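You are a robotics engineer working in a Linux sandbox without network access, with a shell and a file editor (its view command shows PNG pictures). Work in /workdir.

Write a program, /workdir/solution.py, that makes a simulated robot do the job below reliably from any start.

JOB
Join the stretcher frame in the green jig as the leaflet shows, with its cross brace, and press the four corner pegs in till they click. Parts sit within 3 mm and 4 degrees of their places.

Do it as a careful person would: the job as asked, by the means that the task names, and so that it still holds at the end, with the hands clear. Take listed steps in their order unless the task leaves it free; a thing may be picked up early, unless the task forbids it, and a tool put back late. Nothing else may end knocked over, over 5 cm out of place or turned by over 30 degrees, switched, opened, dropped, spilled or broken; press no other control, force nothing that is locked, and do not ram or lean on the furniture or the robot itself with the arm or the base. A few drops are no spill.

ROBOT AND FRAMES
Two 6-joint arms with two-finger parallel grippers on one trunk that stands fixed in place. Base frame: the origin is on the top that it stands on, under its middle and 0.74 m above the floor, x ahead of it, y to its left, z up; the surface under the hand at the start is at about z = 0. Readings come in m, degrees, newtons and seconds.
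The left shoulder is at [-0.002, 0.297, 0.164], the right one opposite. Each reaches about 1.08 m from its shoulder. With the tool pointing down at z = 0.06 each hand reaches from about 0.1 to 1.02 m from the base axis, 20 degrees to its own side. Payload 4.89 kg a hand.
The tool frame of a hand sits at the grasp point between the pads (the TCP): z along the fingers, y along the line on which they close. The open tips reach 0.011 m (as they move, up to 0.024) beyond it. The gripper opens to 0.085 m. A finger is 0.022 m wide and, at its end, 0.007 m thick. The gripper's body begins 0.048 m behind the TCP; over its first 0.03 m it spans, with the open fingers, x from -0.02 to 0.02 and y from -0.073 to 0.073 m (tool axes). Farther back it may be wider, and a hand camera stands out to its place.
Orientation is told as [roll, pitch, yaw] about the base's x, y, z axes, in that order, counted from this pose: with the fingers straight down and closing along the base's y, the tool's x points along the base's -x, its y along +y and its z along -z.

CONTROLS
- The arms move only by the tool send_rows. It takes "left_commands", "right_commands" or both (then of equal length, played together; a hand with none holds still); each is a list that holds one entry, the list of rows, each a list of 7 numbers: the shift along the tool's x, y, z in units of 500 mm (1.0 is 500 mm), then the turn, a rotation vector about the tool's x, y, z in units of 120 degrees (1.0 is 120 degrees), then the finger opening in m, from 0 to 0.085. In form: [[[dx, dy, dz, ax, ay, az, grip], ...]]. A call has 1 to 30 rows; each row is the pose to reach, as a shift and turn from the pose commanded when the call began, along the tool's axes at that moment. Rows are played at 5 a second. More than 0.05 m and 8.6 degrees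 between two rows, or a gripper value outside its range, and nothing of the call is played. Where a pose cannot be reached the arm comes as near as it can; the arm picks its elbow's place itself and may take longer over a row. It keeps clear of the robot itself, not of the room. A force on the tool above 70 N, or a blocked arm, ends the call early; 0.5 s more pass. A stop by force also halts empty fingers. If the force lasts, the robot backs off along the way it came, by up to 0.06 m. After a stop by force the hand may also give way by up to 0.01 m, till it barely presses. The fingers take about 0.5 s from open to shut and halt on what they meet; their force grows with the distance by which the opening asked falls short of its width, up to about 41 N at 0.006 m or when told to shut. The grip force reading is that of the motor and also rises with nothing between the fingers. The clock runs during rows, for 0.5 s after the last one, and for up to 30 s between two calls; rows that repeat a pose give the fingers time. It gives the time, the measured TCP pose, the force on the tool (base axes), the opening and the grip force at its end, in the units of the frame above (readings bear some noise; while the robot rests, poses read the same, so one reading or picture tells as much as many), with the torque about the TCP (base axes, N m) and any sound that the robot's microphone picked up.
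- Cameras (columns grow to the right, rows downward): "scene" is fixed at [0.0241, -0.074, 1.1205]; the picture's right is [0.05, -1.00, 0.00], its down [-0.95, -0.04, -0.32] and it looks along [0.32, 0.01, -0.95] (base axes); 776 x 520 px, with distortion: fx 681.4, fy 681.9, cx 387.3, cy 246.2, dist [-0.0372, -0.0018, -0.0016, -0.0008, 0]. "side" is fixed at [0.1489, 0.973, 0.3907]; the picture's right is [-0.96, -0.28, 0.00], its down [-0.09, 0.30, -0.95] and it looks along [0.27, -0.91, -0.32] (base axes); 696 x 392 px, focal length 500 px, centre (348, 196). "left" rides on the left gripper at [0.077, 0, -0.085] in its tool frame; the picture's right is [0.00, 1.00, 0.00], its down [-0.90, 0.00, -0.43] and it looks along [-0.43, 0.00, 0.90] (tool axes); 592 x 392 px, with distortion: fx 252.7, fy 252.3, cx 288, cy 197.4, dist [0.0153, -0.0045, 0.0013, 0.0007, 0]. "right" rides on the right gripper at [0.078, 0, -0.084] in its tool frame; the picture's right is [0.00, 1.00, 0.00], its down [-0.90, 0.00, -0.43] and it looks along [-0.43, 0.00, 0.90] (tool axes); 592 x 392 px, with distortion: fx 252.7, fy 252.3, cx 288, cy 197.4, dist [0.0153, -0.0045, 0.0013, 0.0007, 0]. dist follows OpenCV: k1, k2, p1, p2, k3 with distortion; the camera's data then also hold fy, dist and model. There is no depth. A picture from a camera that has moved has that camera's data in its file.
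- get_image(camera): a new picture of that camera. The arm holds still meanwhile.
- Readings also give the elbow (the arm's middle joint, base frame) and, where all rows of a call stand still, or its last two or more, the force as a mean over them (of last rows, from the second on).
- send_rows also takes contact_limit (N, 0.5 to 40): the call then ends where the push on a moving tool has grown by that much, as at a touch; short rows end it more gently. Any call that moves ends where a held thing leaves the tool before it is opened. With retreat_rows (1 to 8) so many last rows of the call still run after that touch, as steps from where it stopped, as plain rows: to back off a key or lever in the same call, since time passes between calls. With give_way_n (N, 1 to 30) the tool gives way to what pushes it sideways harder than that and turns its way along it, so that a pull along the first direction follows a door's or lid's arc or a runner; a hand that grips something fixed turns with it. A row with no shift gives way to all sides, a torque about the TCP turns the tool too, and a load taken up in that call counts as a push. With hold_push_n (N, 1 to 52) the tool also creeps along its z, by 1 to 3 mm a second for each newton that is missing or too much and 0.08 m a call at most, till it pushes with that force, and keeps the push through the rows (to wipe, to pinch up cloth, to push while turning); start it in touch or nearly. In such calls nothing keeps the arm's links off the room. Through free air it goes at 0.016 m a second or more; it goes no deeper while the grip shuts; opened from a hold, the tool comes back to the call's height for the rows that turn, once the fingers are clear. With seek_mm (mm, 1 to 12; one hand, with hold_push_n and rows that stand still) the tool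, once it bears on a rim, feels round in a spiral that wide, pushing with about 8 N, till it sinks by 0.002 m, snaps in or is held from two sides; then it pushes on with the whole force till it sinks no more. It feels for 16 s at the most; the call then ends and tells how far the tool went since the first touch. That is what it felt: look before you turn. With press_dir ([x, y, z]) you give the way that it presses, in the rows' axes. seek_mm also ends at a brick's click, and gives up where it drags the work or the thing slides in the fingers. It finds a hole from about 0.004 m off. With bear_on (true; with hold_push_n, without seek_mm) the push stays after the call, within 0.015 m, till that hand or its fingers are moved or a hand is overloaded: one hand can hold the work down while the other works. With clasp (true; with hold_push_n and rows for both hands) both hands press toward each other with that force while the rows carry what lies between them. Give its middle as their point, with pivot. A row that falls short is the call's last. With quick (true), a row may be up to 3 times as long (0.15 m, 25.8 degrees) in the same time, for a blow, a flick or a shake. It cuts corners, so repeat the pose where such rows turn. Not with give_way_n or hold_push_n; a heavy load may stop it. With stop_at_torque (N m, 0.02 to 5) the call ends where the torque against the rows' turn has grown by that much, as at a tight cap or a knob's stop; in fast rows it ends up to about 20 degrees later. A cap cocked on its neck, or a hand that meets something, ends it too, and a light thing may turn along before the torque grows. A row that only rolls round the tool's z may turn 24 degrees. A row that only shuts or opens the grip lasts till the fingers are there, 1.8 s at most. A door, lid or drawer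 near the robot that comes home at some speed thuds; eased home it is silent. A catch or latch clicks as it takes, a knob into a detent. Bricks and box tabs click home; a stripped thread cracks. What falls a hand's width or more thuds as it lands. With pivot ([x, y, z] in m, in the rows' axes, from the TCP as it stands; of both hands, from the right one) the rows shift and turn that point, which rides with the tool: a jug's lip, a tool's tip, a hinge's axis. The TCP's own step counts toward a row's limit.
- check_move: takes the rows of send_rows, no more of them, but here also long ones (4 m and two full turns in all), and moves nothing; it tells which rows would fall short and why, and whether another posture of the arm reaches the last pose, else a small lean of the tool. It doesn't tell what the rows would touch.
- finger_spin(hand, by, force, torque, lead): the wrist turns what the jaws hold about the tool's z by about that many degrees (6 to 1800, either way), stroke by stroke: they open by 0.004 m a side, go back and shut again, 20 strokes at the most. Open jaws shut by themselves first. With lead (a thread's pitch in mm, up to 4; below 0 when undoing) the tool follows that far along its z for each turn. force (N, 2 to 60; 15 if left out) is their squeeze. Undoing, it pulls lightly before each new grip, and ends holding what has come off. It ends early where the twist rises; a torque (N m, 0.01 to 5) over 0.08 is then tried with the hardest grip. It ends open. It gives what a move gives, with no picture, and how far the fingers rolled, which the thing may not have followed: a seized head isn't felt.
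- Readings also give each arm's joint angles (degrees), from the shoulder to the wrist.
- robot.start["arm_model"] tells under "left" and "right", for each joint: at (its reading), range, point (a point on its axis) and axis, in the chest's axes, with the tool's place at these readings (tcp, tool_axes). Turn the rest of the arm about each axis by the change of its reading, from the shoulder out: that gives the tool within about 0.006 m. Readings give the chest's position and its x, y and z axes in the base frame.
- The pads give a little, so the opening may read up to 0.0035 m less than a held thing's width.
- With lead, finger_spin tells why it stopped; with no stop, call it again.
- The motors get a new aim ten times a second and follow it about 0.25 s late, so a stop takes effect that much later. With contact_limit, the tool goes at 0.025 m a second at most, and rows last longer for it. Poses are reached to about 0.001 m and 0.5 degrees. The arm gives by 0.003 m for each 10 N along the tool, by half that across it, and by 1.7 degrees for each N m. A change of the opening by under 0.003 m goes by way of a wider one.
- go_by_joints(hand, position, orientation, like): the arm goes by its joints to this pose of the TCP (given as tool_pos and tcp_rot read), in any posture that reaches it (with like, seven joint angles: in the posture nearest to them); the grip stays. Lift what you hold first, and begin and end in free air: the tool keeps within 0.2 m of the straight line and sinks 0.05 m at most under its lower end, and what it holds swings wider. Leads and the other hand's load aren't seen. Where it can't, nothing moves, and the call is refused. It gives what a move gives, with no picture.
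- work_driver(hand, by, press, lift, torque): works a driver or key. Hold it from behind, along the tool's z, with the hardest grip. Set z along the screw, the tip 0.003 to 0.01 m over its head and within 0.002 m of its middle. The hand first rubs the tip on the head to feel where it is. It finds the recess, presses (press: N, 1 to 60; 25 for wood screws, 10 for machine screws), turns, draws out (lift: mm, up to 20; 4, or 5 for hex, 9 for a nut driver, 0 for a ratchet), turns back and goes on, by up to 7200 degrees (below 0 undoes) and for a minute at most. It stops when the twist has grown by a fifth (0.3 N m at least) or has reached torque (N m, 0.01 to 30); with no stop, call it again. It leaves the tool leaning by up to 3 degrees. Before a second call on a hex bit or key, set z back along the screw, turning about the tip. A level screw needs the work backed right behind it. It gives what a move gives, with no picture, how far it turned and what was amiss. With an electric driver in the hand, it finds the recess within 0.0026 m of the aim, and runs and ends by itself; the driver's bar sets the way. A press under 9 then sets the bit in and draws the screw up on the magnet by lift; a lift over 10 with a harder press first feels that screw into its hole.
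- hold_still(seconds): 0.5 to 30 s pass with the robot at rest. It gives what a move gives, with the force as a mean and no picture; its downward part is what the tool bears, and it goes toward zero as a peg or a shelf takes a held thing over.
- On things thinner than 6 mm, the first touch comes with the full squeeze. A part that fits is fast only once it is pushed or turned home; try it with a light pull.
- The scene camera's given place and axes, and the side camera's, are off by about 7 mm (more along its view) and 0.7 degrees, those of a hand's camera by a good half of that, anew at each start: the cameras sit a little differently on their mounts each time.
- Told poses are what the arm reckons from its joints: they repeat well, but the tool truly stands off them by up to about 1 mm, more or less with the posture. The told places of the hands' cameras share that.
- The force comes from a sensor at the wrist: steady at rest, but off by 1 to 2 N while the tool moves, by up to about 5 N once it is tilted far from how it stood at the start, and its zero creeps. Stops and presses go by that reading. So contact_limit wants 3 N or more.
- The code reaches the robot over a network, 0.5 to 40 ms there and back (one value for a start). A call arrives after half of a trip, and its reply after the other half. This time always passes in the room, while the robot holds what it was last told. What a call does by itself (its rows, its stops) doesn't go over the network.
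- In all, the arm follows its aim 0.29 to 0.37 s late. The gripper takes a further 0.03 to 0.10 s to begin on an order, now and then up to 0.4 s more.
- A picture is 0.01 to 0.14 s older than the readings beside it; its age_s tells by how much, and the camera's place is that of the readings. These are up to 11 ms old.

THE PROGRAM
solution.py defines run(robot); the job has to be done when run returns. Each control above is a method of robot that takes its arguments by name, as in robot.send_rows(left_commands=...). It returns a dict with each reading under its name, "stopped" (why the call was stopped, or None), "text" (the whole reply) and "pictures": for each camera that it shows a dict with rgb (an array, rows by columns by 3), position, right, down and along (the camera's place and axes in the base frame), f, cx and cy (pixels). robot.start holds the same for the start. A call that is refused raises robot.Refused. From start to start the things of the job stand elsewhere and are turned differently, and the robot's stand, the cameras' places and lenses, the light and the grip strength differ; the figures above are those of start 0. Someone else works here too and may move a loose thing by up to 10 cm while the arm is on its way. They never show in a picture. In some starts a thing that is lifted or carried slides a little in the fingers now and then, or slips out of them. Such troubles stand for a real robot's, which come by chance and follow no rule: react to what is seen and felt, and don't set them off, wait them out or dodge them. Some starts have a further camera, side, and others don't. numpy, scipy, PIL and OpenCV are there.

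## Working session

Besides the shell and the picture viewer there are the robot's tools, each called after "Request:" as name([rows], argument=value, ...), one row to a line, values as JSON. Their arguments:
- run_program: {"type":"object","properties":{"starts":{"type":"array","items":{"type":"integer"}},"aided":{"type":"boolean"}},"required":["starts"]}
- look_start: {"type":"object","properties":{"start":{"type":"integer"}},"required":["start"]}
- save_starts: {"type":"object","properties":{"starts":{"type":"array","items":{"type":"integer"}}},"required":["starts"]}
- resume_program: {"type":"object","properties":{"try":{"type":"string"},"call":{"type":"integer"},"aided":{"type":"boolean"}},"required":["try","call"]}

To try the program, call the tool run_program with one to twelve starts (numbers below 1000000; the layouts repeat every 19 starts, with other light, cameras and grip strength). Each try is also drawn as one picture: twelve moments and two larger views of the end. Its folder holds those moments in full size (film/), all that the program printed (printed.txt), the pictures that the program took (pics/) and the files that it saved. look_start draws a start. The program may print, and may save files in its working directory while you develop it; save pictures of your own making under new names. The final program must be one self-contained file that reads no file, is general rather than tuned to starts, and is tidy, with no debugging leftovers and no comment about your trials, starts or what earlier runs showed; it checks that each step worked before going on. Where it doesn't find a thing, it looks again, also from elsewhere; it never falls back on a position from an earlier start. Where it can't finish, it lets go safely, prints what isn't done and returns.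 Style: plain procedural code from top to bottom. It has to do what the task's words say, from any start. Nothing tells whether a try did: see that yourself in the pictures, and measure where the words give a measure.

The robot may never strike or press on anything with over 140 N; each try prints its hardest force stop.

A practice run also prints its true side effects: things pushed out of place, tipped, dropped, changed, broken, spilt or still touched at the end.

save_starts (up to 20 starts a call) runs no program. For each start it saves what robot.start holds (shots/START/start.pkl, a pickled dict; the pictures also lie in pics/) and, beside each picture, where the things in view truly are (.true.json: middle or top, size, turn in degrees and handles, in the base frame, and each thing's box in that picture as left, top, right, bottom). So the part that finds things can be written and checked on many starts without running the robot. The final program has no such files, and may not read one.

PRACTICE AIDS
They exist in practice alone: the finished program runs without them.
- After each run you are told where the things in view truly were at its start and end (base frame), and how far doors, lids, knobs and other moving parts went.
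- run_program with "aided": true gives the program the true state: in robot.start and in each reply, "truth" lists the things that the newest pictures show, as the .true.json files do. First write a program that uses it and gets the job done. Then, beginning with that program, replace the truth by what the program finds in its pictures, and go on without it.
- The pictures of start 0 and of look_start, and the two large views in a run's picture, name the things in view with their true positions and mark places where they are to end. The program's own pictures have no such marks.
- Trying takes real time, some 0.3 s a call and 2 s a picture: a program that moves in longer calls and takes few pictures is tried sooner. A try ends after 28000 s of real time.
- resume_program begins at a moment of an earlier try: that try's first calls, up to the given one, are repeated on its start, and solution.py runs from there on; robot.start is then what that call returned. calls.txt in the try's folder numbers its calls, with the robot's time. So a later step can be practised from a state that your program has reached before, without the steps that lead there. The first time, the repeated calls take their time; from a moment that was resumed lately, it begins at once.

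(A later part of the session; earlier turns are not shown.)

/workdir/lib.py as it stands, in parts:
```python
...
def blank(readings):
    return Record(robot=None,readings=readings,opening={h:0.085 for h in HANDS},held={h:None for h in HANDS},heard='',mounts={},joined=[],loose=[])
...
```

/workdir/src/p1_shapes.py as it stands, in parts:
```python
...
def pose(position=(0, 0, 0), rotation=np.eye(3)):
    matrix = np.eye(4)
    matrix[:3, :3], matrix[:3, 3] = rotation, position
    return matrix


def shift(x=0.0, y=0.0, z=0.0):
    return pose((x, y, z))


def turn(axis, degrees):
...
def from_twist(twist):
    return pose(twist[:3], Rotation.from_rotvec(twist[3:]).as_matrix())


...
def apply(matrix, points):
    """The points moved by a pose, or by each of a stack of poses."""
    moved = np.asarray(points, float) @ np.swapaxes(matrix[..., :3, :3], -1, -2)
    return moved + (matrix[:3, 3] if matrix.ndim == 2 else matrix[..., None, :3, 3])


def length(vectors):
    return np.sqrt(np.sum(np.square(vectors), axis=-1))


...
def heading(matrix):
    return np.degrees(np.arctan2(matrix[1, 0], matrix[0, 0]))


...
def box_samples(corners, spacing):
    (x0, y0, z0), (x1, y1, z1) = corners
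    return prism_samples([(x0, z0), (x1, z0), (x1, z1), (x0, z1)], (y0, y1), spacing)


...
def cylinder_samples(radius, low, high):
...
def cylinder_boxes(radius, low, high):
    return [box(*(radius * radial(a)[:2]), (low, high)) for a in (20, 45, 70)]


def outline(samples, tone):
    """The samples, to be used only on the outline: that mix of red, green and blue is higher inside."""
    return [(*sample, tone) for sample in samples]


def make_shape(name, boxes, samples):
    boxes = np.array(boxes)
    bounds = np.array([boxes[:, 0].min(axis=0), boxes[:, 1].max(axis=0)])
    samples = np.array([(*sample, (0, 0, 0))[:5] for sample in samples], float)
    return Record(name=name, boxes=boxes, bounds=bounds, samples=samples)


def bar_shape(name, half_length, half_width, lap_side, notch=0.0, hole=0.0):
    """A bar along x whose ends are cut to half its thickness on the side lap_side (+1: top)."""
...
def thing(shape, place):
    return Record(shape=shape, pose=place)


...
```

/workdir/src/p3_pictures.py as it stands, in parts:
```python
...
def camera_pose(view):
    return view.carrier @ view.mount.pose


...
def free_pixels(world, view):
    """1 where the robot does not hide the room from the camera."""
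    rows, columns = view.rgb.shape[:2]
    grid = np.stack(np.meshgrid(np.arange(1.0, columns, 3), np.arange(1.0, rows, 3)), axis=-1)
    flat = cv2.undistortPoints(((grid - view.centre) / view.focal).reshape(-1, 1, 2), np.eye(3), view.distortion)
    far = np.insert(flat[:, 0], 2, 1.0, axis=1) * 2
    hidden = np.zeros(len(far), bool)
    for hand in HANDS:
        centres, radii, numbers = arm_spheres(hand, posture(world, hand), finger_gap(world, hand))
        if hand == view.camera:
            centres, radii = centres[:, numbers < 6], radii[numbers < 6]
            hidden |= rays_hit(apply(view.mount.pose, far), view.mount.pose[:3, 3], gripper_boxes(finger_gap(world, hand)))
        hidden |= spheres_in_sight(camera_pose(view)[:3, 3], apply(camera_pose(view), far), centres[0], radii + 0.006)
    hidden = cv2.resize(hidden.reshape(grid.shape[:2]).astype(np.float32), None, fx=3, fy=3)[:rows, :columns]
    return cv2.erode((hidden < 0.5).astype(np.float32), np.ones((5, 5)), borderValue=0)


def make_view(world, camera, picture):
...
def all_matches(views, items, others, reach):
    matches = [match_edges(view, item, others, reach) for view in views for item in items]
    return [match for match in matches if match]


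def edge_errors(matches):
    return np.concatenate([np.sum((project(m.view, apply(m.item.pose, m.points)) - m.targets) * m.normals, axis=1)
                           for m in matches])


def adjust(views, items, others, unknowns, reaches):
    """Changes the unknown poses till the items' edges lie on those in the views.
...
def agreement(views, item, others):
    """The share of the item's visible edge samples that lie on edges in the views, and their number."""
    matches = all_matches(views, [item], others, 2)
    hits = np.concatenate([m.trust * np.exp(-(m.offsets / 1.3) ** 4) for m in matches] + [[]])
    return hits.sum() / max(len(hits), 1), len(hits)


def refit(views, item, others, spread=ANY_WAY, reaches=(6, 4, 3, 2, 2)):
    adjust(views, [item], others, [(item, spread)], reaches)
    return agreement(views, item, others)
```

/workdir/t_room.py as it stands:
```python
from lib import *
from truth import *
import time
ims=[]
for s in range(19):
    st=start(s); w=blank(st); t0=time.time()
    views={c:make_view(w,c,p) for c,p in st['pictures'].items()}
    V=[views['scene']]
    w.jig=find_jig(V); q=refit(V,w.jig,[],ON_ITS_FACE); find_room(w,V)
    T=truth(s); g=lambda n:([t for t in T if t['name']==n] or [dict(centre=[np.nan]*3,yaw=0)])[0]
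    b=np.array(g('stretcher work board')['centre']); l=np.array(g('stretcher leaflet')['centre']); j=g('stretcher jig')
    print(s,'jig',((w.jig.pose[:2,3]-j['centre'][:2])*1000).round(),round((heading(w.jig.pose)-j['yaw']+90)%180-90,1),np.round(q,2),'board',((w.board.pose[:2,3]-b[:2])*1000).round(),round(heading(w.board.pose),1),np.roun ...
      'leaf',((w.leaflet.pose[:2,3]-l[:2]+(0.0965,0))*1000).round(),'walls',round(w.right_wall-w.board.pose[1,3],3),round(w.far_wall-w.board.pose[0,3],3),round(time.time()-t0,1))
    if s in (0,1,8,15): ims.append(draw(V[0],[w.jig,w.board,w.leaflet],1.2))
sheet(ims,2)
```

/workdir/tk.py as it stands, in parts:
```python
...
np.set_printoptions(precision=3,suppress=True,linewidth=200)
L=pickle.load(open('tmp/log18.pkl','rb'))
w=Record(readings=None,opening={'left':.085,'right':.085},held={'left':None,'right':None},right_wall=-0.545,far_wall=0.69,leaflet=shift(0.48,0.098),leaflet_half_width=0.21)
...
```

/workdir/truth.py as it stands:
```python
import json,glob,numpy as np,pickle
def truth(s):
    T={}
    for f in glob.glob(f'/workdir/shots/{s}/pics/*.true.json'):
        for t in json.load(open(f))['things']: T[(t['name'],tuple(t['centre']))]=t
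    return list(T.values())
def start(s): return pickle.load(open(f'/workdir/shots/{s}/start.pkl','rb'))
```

View /workdir/tmp/a.png

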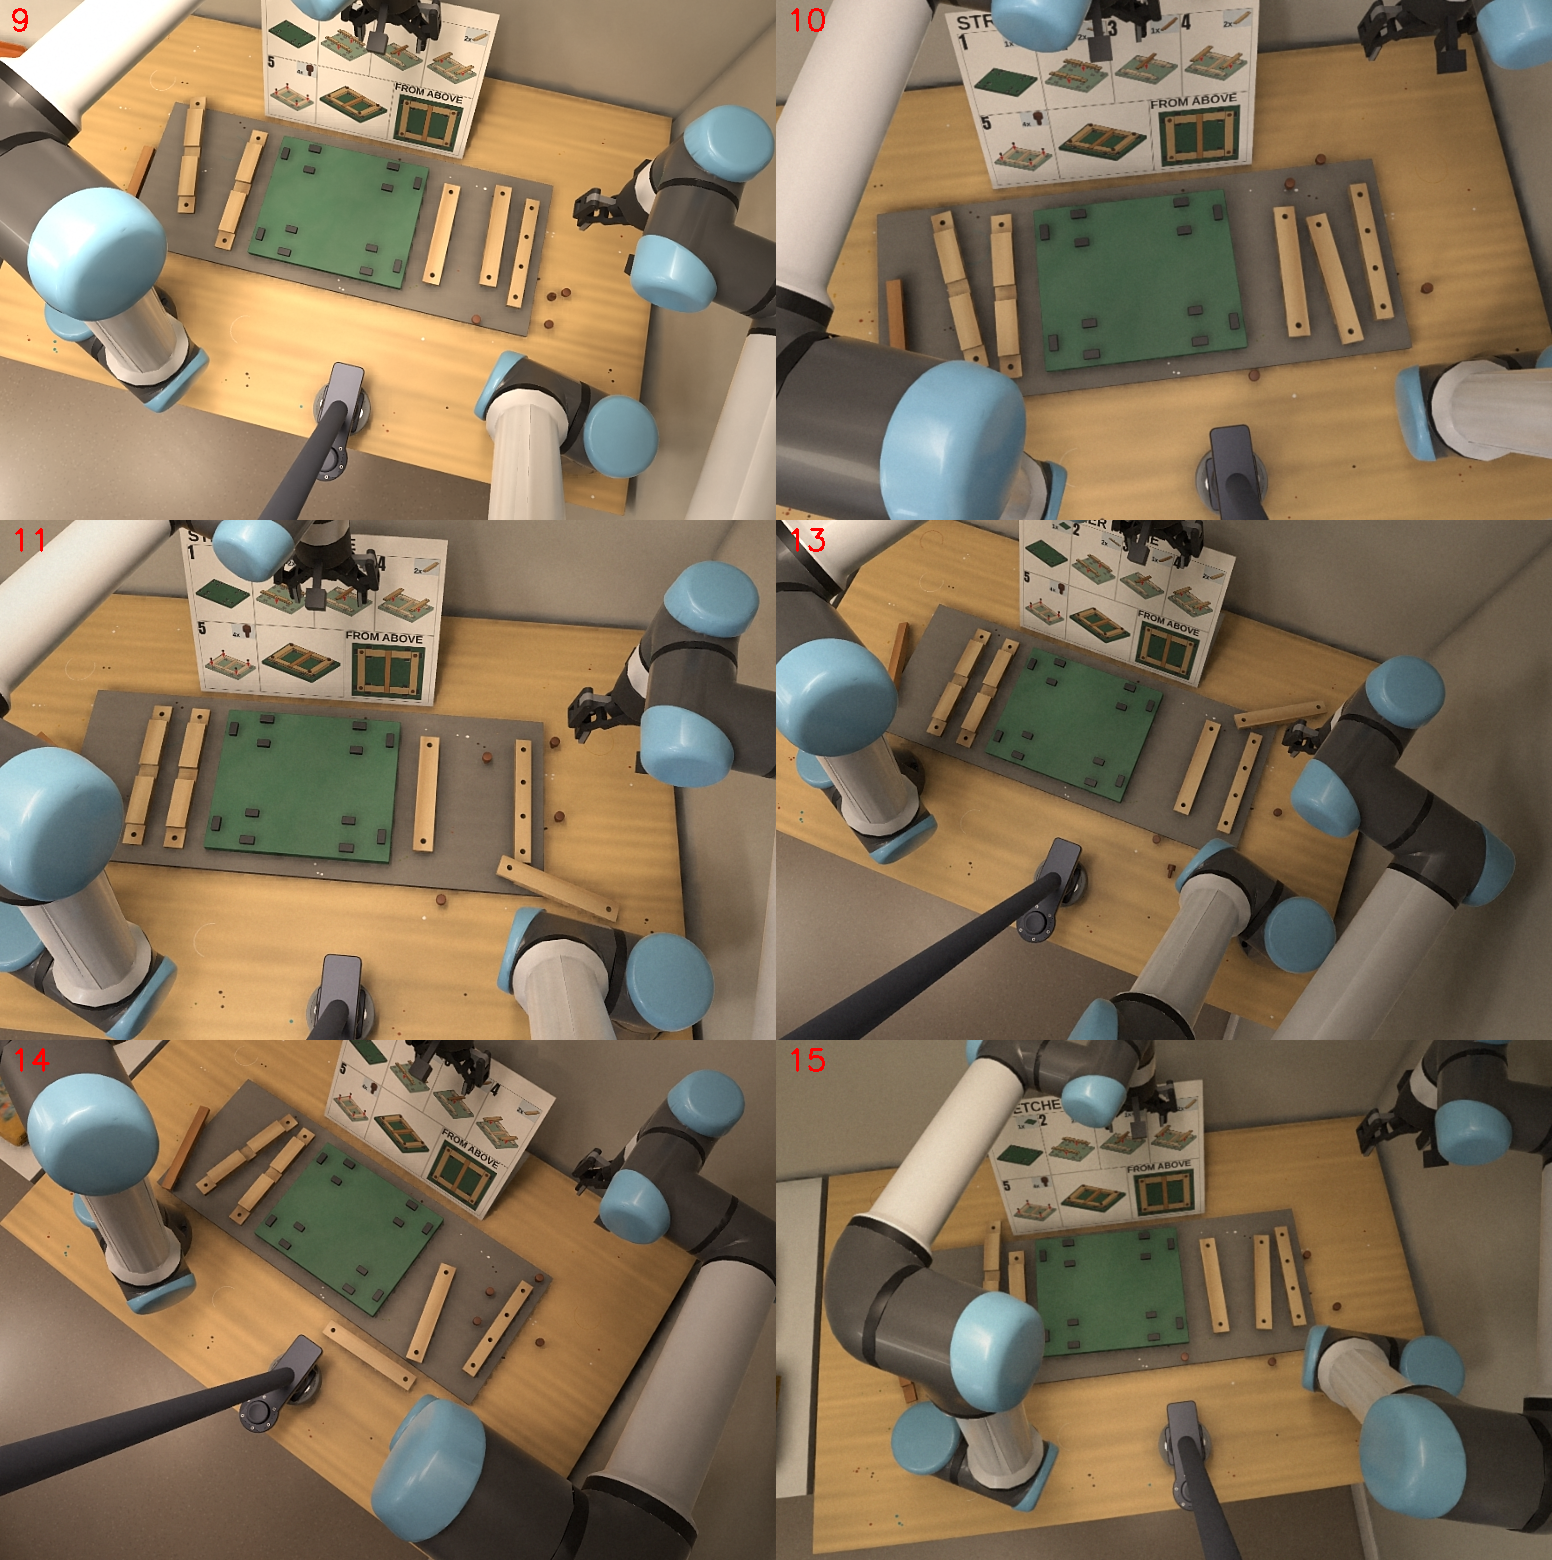

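```bash
cd /workdir; sed -i 's/np.arange(1.0, columns, 3), np.arange(1.0, rows, 3)/np.arange(1.0, columns + 1, 3), np.arange(1.0, rows + 1, 3)/' src/p3_pictures.py; python3 t_room.py
```

```text
0 jig [-1. -6.] 0.0 [  0.45 202.  ] board [-4.  0.] 0.1 [  0.54 173.  ] leaf [-0. -6.] walls -0.648 0.375 0.6
1 jig [  1. -14.] -0.5 [  0.92 200.  ] board [  1. -21.] -0.6 [  0.75 173.  ] leaf [ 75. -29.] walls -0.642 0.385 0.6
2 jig [  7. -26.] -0.2 [  0.92 201.  ] board [  7. -32.] -0.1 [  0.76 177.  ] leaf [  5. -27.] walls -0.646 0.384 0.6
3 jig [-2. 14.] 0.3 [  0.9 202. ] board [nan nan] 0.1 [  0.76 190.  ] leaf [nan nan] walls -0.638 0.383 0.6
4 jig [7. 6.] -0.4 [  0.93 202.  ] board [ 7. -1.] -0.4 [  0.79 187.  ] leaf [5. 2.] walls -0.637 0.374 0.6
5 jig [11. 11.] -0.0 [  0.89 202.  ] board [12. 10.] -0.0 [  0.72 159.  ] leaf [16. 11.] walls -0.648 0.379 0.5
6 jig [12.  5.] 0.3 [  0.83 202.  ] board [10.  1.] -0.3 [  0.66 173.  ] leaf [10.  2.] walls -0.649 0.381 0.5
7 jig [-4. -0.] 0.0 [  0.9 202. ] board [-4. -6.] 0.5 [  0.75 151.  ] leaf [1. 4.] walls -0.647 0.375 0.6
8 jig [-12.  -3.] 0.0 [  0.9 202. ] board [-13. -11.] -0.3 [  0.68 138.  ] leaf [-10.  -5.] walls -0.637 0.374 0.6
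9 jig [ 2. -2.] -1.0 [  0.91 202.  ] board [ 2. -1.] -1.0 [  0.83 184.  ] leaf [ 5. -3.] walls -0.647 0.374 0.5
10 jig [-1.  3.] 0.1 [  0.89 202.  ] board [-1.  5.] 0.1 [  0.77 180.  ] leaf [2. 3.] walls -0.643 0.377 0.5
11 jig [15.  1.] 0.2 [  0.89 202.  ] board [15.  1.] 0.1 [  0.84 178.  ] leaf [19.  6.] walls -0.649 0.386 0.5
12 jig [12. 11.] 0.5 [  0.86 194.  ] board [11.  2.] 0.2 [  0.65 167.  ] leaf [15. 12.] walls -0.64 0.385 0.6
13 jig [ 6. 15.] 0.1 [  0.94 202.  ] board [ 6. 14.] -0.1 [  0.8 173. ] leaf [10. 17.] walls -0.647 0.38 0.6
14 jig [13. 12.] -0.0 [  0.93 202.  ] board [13.  3.] -0.2 [  0.8 189. ] leaf [17. 16.] walls -0.646 0.383 0.6
15 jig [-9. -6.] -0.6 [  0.86 202.  ] board [-9. 43.] -0.9 [  0.8 146. ] leaf [-10.  -8.] walls -0.696 0.375 0.6
16 jig [  3. -15.] 0.5 [  0.93 202.  ] board [  4. -25.] 0.5 [  0.75 146.  ] leaf [  6. -11.] walls -0.648 0.382 0.6
17 jig [-4.  6.] 0.7 [  0.95 202.  ] board [-4. -2.] 0.7 [  0.85 171.  ] leaf [-5. 12.] walls -0.641 0.385 0.6
18 jig [-7.  4.] 0.0 [  0.78 202.  ] board [-8.  3.] -0.4 [  0.66 152.  ] leaf [-5.  7.] walls -0.646 0.374 0.5
```

View /workdir/tmp/a.png

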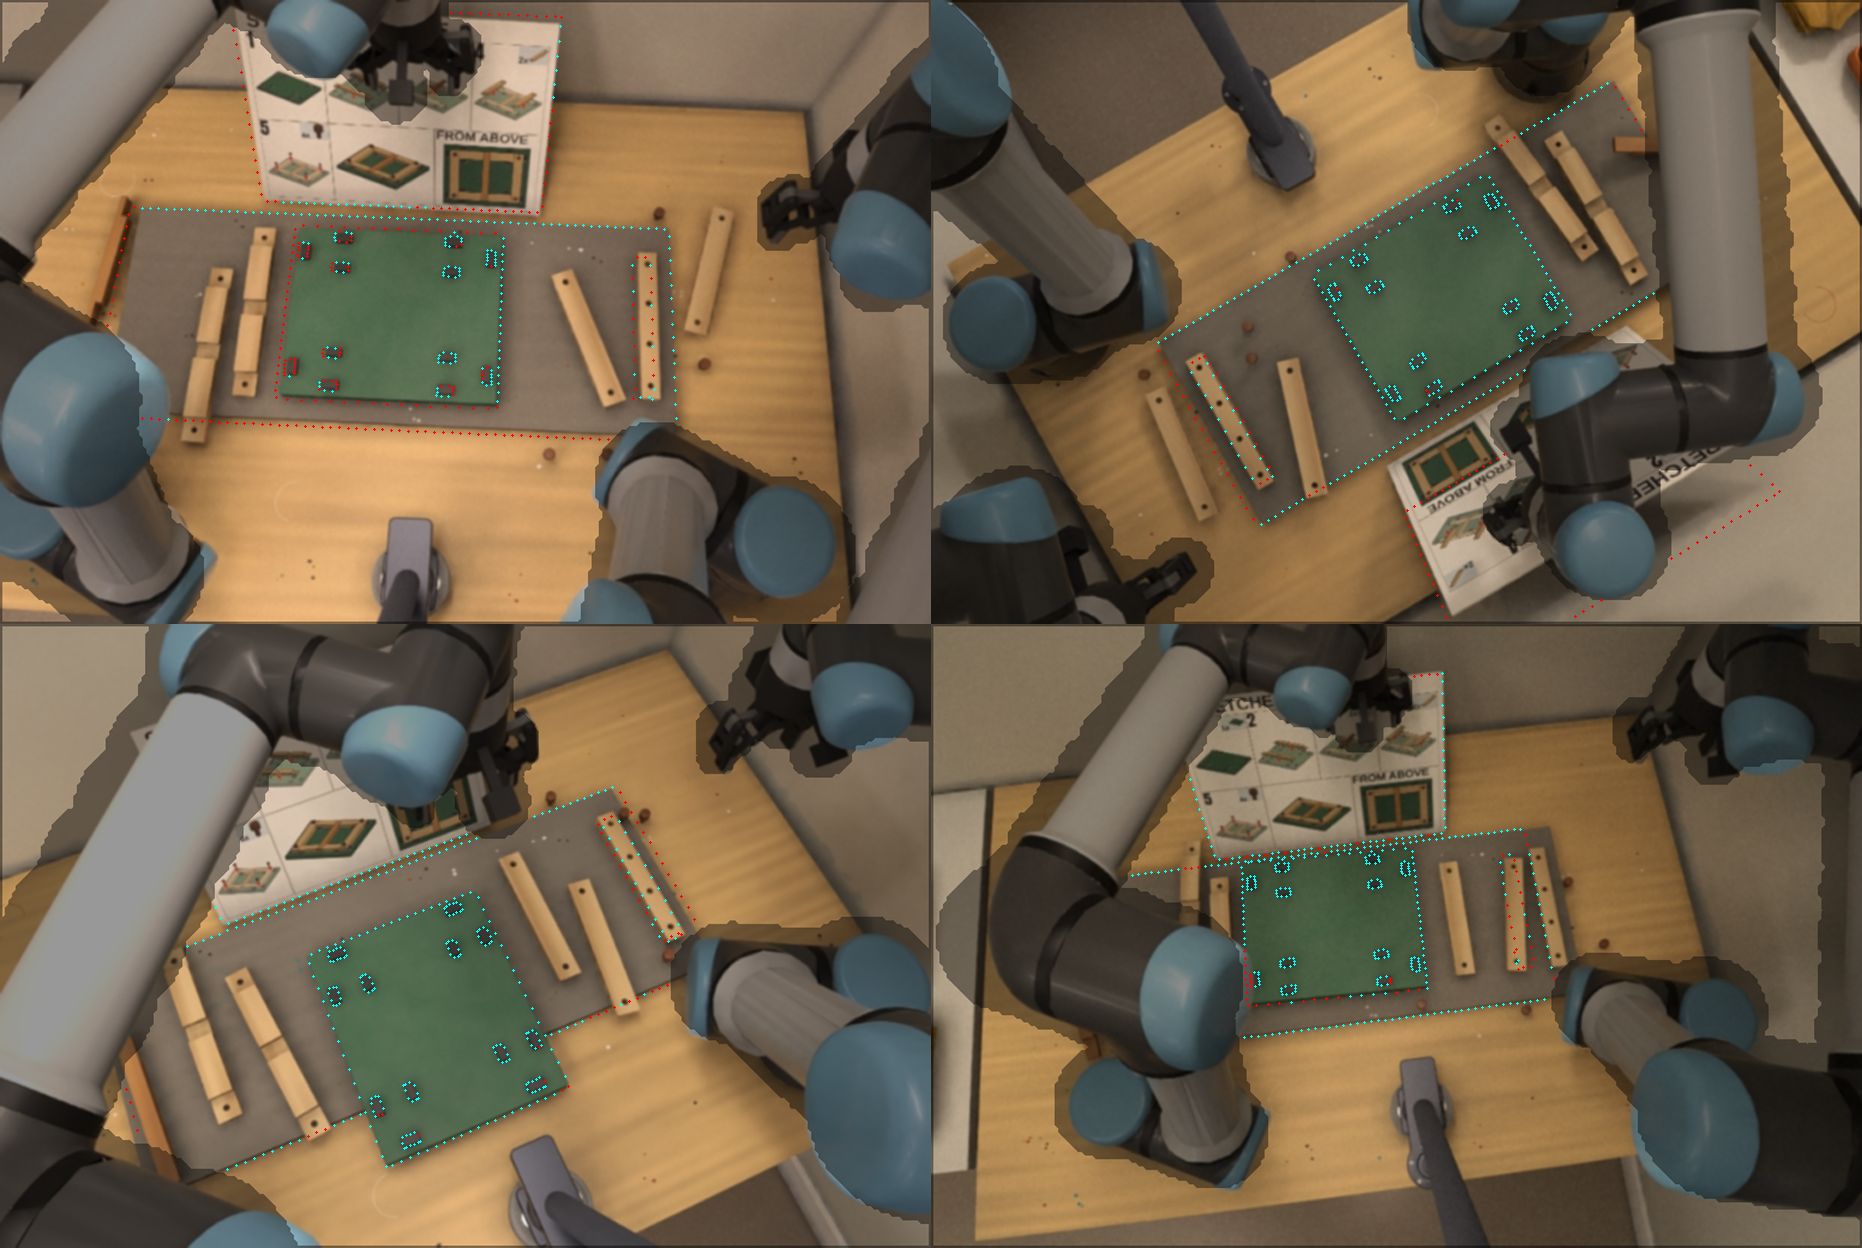

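```bash
cd /workdir; cat > t_geo.py <<'E'
from lib import *
from truth import *
import time
L=pickle.load(open('tmp/log18.pkl','rb'))
w=blank(L[0]['rd']); V=[]
def mk():
    V=[]
    for l in L:
        w.readings=l['rd']; V.append(make_view(w,l['cam'],l['pic']))
    return V
V=mk()
w.jig=thing(JIG,shift(0.275,0.085,0.034)@turn('z',-1))
J=[V[i] for i in list(range(12))+list(range(21,27))]
t0=time.time()
MS=np.array([0.006]*3+[0.01]*3)
adjust(J,[w.jig],[],[(w.jig,ON_ITS_FACE),(w.mounts['left'],MS),(w.mounts['right'],MS)],(20,14,9,6,4,3,2,2))
print(time.time()-t0,w.jig.pose[:3,3],heading(w.jig.pose),agreement(J,w.jig,[]),w.mounts['left'].pose[:3,3],w.mounts['right'].pose[:3,3])
V=mk();J=[V[i] for i in list(range(12))+list(range(21,27))]
def report(views,item,others,groups):
    M=all_matches(views,[item],others,2); P=np.concatenate([m.points for m in M]); tr=np.concatenate([m.trust for m in M])
    mm=np.concatenate([m.offsets*length(apply(item.pose,m.points)-camera_pose(m.view)[:3,3])/m.view.focal[0]*1000 for m in M])
    px=np.concatenate([m.offsets for m in M])
    for name,f in groups.items():
        k=f(P)&(tr>0.5)
        if k.any(): print('  ',name,k.sum(),'/',f(P).sum(),'mm %.2f px %.2f sd %.2f'%(np.median(mm[k]),np.median(px[k]),np.std(px[k])))
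c=lambda a,v:np.abs(np.abs(a)-v)<1e-5
report(J,w.jig,[],{'plate x top':lambda P:c(P[:,0],.15)&c(P[:,2],0),'plate y top':lambda P:c(P[:,1],.125)&c(P[:,2],0),'plate bottom':lambda P:c(P[:,2],.02),
  **{f'blk x{v} z{z}':(lambda P,v=v,z=z:c(P[:,0],v)&c(P[:,2],z)) for v in (.068,.09,.128,.14) for z in (0,.008)},
  **{f'blk y{v} z{z}':(lambda P,v=v,z=z:c(P[:,1],v)&c(P[:,2],z)) for v in (.0565,.0685,.1025,.1145,.0745,.0965) for z in (0,.008)}})
w.board=thing(BOARD,shift(.309,.098,.014))
print('board',agreement(V,w.board,[w.jig]))
report(V,w.board,[w.jig],{'x':lambda P:c(P[:,0],.155),'y':lambda P:c(P[:,1],.4)})
for y0 in (-0.378,-0.374,-0.37,-0.366):
  for hw in (0.013,0.016):
    R=thing(make_shape('r',[box(.1015,hw,(0,.018))],box_samples(box(.1015,hw,(0,.018)),0.012)),w.board.pose@shift(y=y0+0.01))
    q=refit(V[27:36],R,[],np.array([.01,.01,.01,FIXED,FIXED,.02])); print('rack',y0,hw,q,R.pose[:3,3]-w.board.pose[:3,3])
for t in truth(18): print(t['name'],t['centre'],t['yaw'],t['tilt'])
pickle.dump((w,V),open('tmp/w18.pkl','wb'))
E
python3 t_geo.py
```

```text
0.3943674564361572 [0.2682 0.094  0.034 ] -1.7073749556858655 (np.float64(0.8471226184747159), 2565) [ 0.0792 -0.0039 -0.0868] [ 0.075   0.006  -0.0818]
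   plate x top 474 / 474 mm -0.36 px -0.30 sd 0.41
   plate y top 360 / 362 mm -0.33 px -0.29 sd 0.46
   plate bottom 16 / 16 mm -0.59 px -0.76 sd 0.39
   blk x0.068 z0 231 / 231 mm -0.41 px -0.35 sd 0.50
   blk x0.068 z0.008 16 / 16 mm -0.23 px -0.24 sd 0.81
   blk x0.09 z0 8 / 12 mm 0.40 px 0.56 sd 0.52
   blk x0.09 z0.008 162 / 207 mm 0.31 px 0.31 sd 0.79
   blk x0.128 z0 187 / 187 mm -0.22 px -0.18 sd 0.38
   blk x0.14 z0.008 172 / 182 mm 0.69 px 0.55 sd 0.59
   blk y0.0565 z0 75 / 75 mm -0.30 px -0.27 sd 0.34
   blk y0.0565 z0.008 47 / 47 mm -0.08 px -0.08 sd 0.49
   blk y0.0685 z0 33 / 33 mm 0.86 px 0.74 sd 0.43
   blk y0.0685 z0.008 83 / 83 mm 0.43 px 0.39 sd 0.50
   blk y0.1025 z0 109 / 109 mm 0.10 px 0.08 sd 0.49
   blk y0.1025 z0.008 8 / 8 mm 0.04 px 0.07 sd 0.37
   blk y0.1145 z0 6 / 8 mm 1.23 px 1.86 sd 0.28
   blk y0.1145 z0.008 96 / 101 mm 0.95 px 0.85 sd 0.71
   blk y0.0745 z0 34 / 34 mm 0.61 px 0.48 sd 0.44
   blk y0.0745 z0.008 10 / 12 mm 0.78 px 0.74 sd 0.38
   blk y0.0965 z0 4 / 5 mm 1.56 px 1.52 sd 0.36
   blk y0.0965 z0.008 40 / 40 mm 0.92 px 0.81 sd 0.59
board (np.float64(0.7116607789329978), 1646)
   x 1077 / 1118 mm 0.21 px 0.14 sd 0.55
   y 152 / 217 mm 0.31 px 0.30 sd 0.95
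rack -0.378 0.013 (np.float64(0.47045911094205733), 342) [ 0.0036 -0.365  -0.0029]
rack -0.378 0.016 (np.float64(0.4170151096916227), 320) [ 0.0014 -0.3662 -0.0015]
rack -0.374 0.013 (np.float64(0.7928066654887965), 337) [ 0.0012 -0.3618  0.0013]
rack -0.374 0.016 (np.float64(0.5975482866997128), 317) [ 0.002  -0.3649  0.0016]
rack -0.37 0.013 (np.float64(0.7949682393299063), 333) [-0.0018 -0.3618  0.0013]
rack -0.37 0.016 (np.float64(0.46883797731240623), 328) [ 0.0002 -0.3589  0.0014]
rack -0.366 0.013 (np.float64(0.16963552604893514), 350) [ 0.0008 -0.3568 -0.0011]
rack -0.366 0.016 (np.float64(0.4752350624668875), 346) [-0.0011 -0.3587  0.001 ]
stretcher jig [0.268, 0.094, 0.028] -2.0 0
long stretcher bar [0.309, 0.3, 0.023] 0.0 0
short stretcher bar [0.309, -0.104, 0.023] 0.0 0
long stretcher bar [0.309, 0.368, 0.023] 0.0 0
short stretcher bar [0.309, -0.172, 0.023] 0.0 0
cross brace [0.372, 0.526, 0.011] 4.0 90
corner peg [0.36, -0.337, 0.014] -19.0 0
corner peg [0.486, -0.228, 0.014] 79.0 0
corner peg [0.171, -0.16, 0.028] 34.0 0
corner peg [0.478, -0.161, 0.014] -30.0 0
stretcher leaflet [0.577, 0.098, 0.133] -90.0 0
stretcher work board [0.309, 0.098, 0.016] -90.0 0
```

```bash
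cd /workdir; cat > pfit.py <<'E'
from lib import *
def pfit(build,p0,groups,extra=(),reaches=(4,3,2,2,2),sig=0.002):
    """groups: list of (item, views, others, spread)"""
    keys=list(p0); p=np.array([p0[k] for k in keys],float)
    unk=[(g[0],g[3]) for g in groups]+list(extra)
    for reach in reaches:
        sh=build(dict(zip(keys,p)))
        M=[]
        for it,vs,ot,_ in groups:
            it.shape=sh
            for m in all_matches(vs,[it],ot,reach):
                d=length(m.points[:,None]-sh.samples[None,:,0]); m.idx=d.argmin(1); M.append(m)
        starts=[u[0].pose for u in unk]; sp=np.concatenate([u[1] for u in unk]+[np.full(len(p),sig)]); tr=np.sqrt(np.concatenate([m.trust for m in M]))
        def f(x):
            x=x*sp
            for k,(u,s) in enumerate(zip(unk,starts)): u[0].pose=s@from_twist(x[6*k:6*k+6])
            S=build(dict(zip(keys,p+x[6*len(unk):]))).samples
            for m in M: m.points=S[m.idx,0]
            return np.concatenate([edge_errors(M)*tr,x/sp*0.3])
        r=least_squares(f,np.zeros(len(sp)),loss='cauchy',f_scale=reach/4,max_nfev=8,diff_step=None,x_scale=1.0); e=f(r.x)
        p=p+(r.x*sp)[6*len(unk):]
    print({k:round(float(v)*1000,2) for k,v in zip(keys,p)},'med',np.median(abs(e)).round(3))
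    for it,vs,ot,_ in groups:
        it.shape=build(dict(zip(keys,p))); print('   ',it.pose[:3,3],Rotation.from_matrix(it.pose[:3,:3]).as_euler('xyz',degrees=True).round(2),np.round(agreement(vs,it,ot),2))
def fixed_samples(fn,*a):
    return fn(*a)
E
cat > t_geo2.py <<'E'
from pfit import *
import pfit as PF, lib
w,V=pickle.load(open('tmp/w18.pkl','rb')) if 0 else (None,None)
E
cat > t_geo2.py <<'E'
import pickle
from pfit import *
w,V=pickle.load(open('tmp/w18.pkl','rb'))
J=[V[i] for i in list(range(12))+list(range(21,27))]
MS=np.array([0.006]*3+[0.01]*3)
def jig(g):
    P=box(g['px'],g['py'],(-0.02,0))
    B=[box((sx*g[a],sx*g[b]),(sy*g[c],sy*g[d]),(0,g['h'])) for sx,sy in product((-1,1),repeat=2) for a,b,c,d in (('x0','x1','y2','y3'),('x0','x1','y0','y1'),('x2','x3','y4','y5'))]
    return make_shape('jig',[P]+B,outline(box_samples(P,0.0203),(-1,1,0))+outline([s for b in B for s in box_samples(b,0.0113)],(1,-1.5,0)))
pfit(jig,dict(px=.15,py=.125,x0=.068,x1=.09,x2=.128,x3=.14,y0=.0565,y1=.0685,y2=.1025,y3=.1145,y4=.0745,y5=.0965,h=.008),[(w.jig,J,[],ON_ITS_FACE)],[(w.mounts['left'],MS),(w.mounts['right'],MS)])
pfit(jig,dict(px=.15,py=.125,x0=.068,x1=.09,x2=.128,x3=.14,y0=.0565,y1=.0685,y2=.1025,y3=.1145,y4=.0745,y5=.0965,h=.008),[(w.jig,J,[],ANY_WAY)],[(w.mounts['left'],MS),(w.mounts['right'],MS)])
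print(w.mounts['left'].pose[:3,3],w.mounts['right'].pose[:3,3])
def rack(g):
    b=box(g['l'],g['w'],(0,g['h'])); return make_shape('r',[b],box_samples(b,0.0123))
R=thing(None,w.board.pose@shift(y=-0.362))
pfit(rack,dict(l=.1015,w=.013,h=.018),[(R,V[27:36],[],ON_ITS_FACE)])
def peg(g):
    C=((g['R'],0,g['H']),(g['r'],-g['L'],0)); C0=((.008,0,.011),(.004,-.016,0))
    S=[]
    for c,c0 in zip(C,C0):
        s=np.array(cylinder_samples(*c0),float); s[:,0,:2]*=c[0]/c0[0]; s[:,0,2]*=(c[2]-c[1])/(c0[2]-c0[1]); S+=list(s)
    return make_shape('peg',[b for c in C for b in cylinder_boxes(*c)],outline(S,(0.3,-1.5,0)))
G=[(thing(None,shift(*p)),V[27:36],[w.board],np.array([.01,.01,.003,FIXED,FIXED,FIXED])) for p in ((.36,-.337,.016),(.486,-.228,.016),(.171,-.16,.03),(.478,-.161,.016))]
pfit(peg,dict(R=.008,H=.011,r=.004,L=.016),G)
def bar(name,hl,hw,ls,notch,hole):
    def f(g):
        import lib
        lib.LAP=g['lap']; lib.BAR_HEIGHT=g['h']
        return lib.bar_shape(name,g['l'],g['w'],ls,g.get('n',0),g.get('r',0))
    return f
B=thing(None,shift(.372,.526,.011)@turn('z',4)@turn('x',90))
for r in (90,-90):
    B.pose=shift(.372,.526,.011)@turn('z',4)@turn('x',r); B.shape=BRACE; print(r,refit(V[17:21],B,[w.board]))
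    if agreement(V[17:21],B,[w.board])[0]>0.6: pfit(bar('b',0,0,-1,0,0),dict(l=.1015,w=.011,lap=.0325,h=.018),[(B,V[17:21],[w.board],ANY_WAY)],reaches=(3,2,2))
G=[(thing(None,shift(.309,y,.023)),V[27:36],[w.board],ANY_WAY) for y in (-.104,-.172)]
pfit(bar('b',0,0,-1,0,0),dict(l=.1015,w=.016,lap=.0325,h=.018,r=.0045),G,reaches=(3,2,2))
G=[(thing(None,shift(.309,y,.023)),V[12:17],[w.board],ANY_WAY) for y in (.3,.368)]
pfit(bar('b',0,0,1,0,0),dict(l=.127,w=.016,lap=.0325,h=.018,r=.0042,n=.0117),G,reaches=(3,2,2))
E
python3 t_geo2.py
```

```text
Traceback (most recent call last):
  File "/workdir/t_geo2.py", line 10, in <module>
    pfit(jig,dict(px=.15,py=.125,x0=.068,x1=.09,x2=.128,x3=.14,y0=.0565,y1=.0685,y2=.1025,y3=.1145,y4=.0745,y5=.0965,h=.008),[(w.jig,J,[],ON_ITS_FACE)],[(w.mounts['left'],MS),(w.mounts['right'],MS)])
    ~~~~^^^^^^^^^^^^^^^^^^^^^^^^^^^^^^^^^^^^^^^^^^^^^^^^^^^^^^^^^^^^^^^^^^^^^^^^^^^^^^^^^^^^^^^^^^^^^^^^^^^^^^^^^^^^^^^^^^^^^^^^^^^^^^^^^^^^^^^^^^^^^^^^^^^^^^^^^^^^^^^^^^^^^^^^^^^^^^^^^^^^^^^^^^^^^^^
  File "/workdir/pfit.py", line 20, in pfit
    r=least_squares(f,np.zeros(len(sp)),loss='cauchy',f_scale=reach/4,max_nfev=8,diff_step=None,x_scale=1.0); e=f(r.x)
  File "/workdir/pfit.py", line 18, in f
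    for m in M: m.points=S[m.idx,0]
                         ~^^^^^^^^^
IndexError: index 384 is out of bounds for axis 0 with size 384
```

```bash
cd /workdir; python3 - <<'E'
s=open('pfit.py').read()
s=s.replace("        def f(x):\n","        S0=sh.samples[:,0]; D=np.stack([(build(dict(zip(keys,p+1e-8*e))).samples[:,0]-S0)/1e-8 for e in np.eye(len(p))],-1)\n        def f(x):\n")
s=s.replace("S=build(dict(zip(keys,p+x[6*len(unk):]))).samples","S=S0+D@x[6*len(unk):]").replace("S[m.idx,0]","S[m.idx]")
s=s.replace("max_nfev=8,diff_step=None","max_nfev=12,diff_step=None")
open('pfit.py','w').write(s)
E
python3 t_geo2.py 2>&1 | tail -30
```

```text
{'px': 149.18, 'py': 124.37, 'x0': 68.17, 'x1': 90.12, 'x2': 127.75, 'x3': 140.73, 'y0': 56.61, 'y1': 68.91, 'y2': 101.98, 'y3': 115.33, 'y4': 73.71, 'y5': 97.29, 'h': 7.27} med 0.294
    [0.2683 0.094  0.034 ] [ 0.   -0.   -1.77] [   0.93 2457.  ]
{'px': 149.22, 'py': 124.39, 'x0': 68.19, 'x1': 90.07, 'x2': 127.79, 'x3': 140.68, 'y0': 56.64, 'y1': 68.91, 'y2': 102.0, 'y3': 115.32, 'y4': 73.75, 'y5': 97.29, 'h': 7.44} med 0.295
    [0.2682 0.094  0.0336] [ 0.03 -0.04 -1.78] [   0.93 2454.  ]
[ 0.0789 -0.0038 -0.0857] [ 0.0752  0.006  -0.0807]
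{'l': 103.87, 'w': 12.85, 'h': 18.39} med 0.282
    [ 0.3066 -0.2637  0.014 ] [ 0. -0. -0.] [  0.83 330.  ]
{'R': 7.85, 'H': 9.93, 'r': 3.41, 'L': 14.32} med 0.284
    [ 0.3597 -0.3365  0.0164] [-0.  0. -0.] [  0.81 190.  ]
    [ 0.485  -0.2281  0.0167] [ 0. -0. -0.] [  0.87 213.  ]
    [ 0.1711 -0.1601  0.0302] [-0.  0.  0.] [  0.88 158.  ]
    [ 0.4774 -0.1615  0.0161] [ 0. -0.  0.] [  0.89 192.  ]
90 (np.float64(0.6545258131357351), 180)
{'l': 100.08, 'w': 11.24, 'lap': 34.21, 'h': 17.7} med 0.204
    [0.3723 0.527  0.0108] [90.89 -0.24  4.29] [  0.66 184.  ]
-90 (np.float64(0.8805269071345803), 177)
{'l': 101.13, 'w': 11.3, 'lap': 32.38, 'h': 17.72} med 0.259
    [0.3713 0.527  0.0109] [-89.01  -0.12   4.28] [  0.88 179.  ]
{'l': 101.05, 'w': 15.82, 'lap': 31.98, 'h': 16.95, 'r': 4.37} med 0.279
    [ 0.3092 -0.1042  0.0235] [ 0.64  0.03 -0.09] [  0.9 304. ]
    [ 0.309  -0.1722  0.0235] [-0.71 -0.   -0.07] [  0.92 368.  ]
{'l': 126.97, 'w': 15.95, 'lap': 32.65, 'h': 17.68, 'r': 4.1, 'n': 11.67} med 0.161
    [0.3091 0.3002 0.0227] [-0.15 -0.02 -0.06] [  0.95 480.  ]
    [0.3092 0.3682 0.0227] [-0.01 -0.02 -0.05] [  0.95 480.  ]
```

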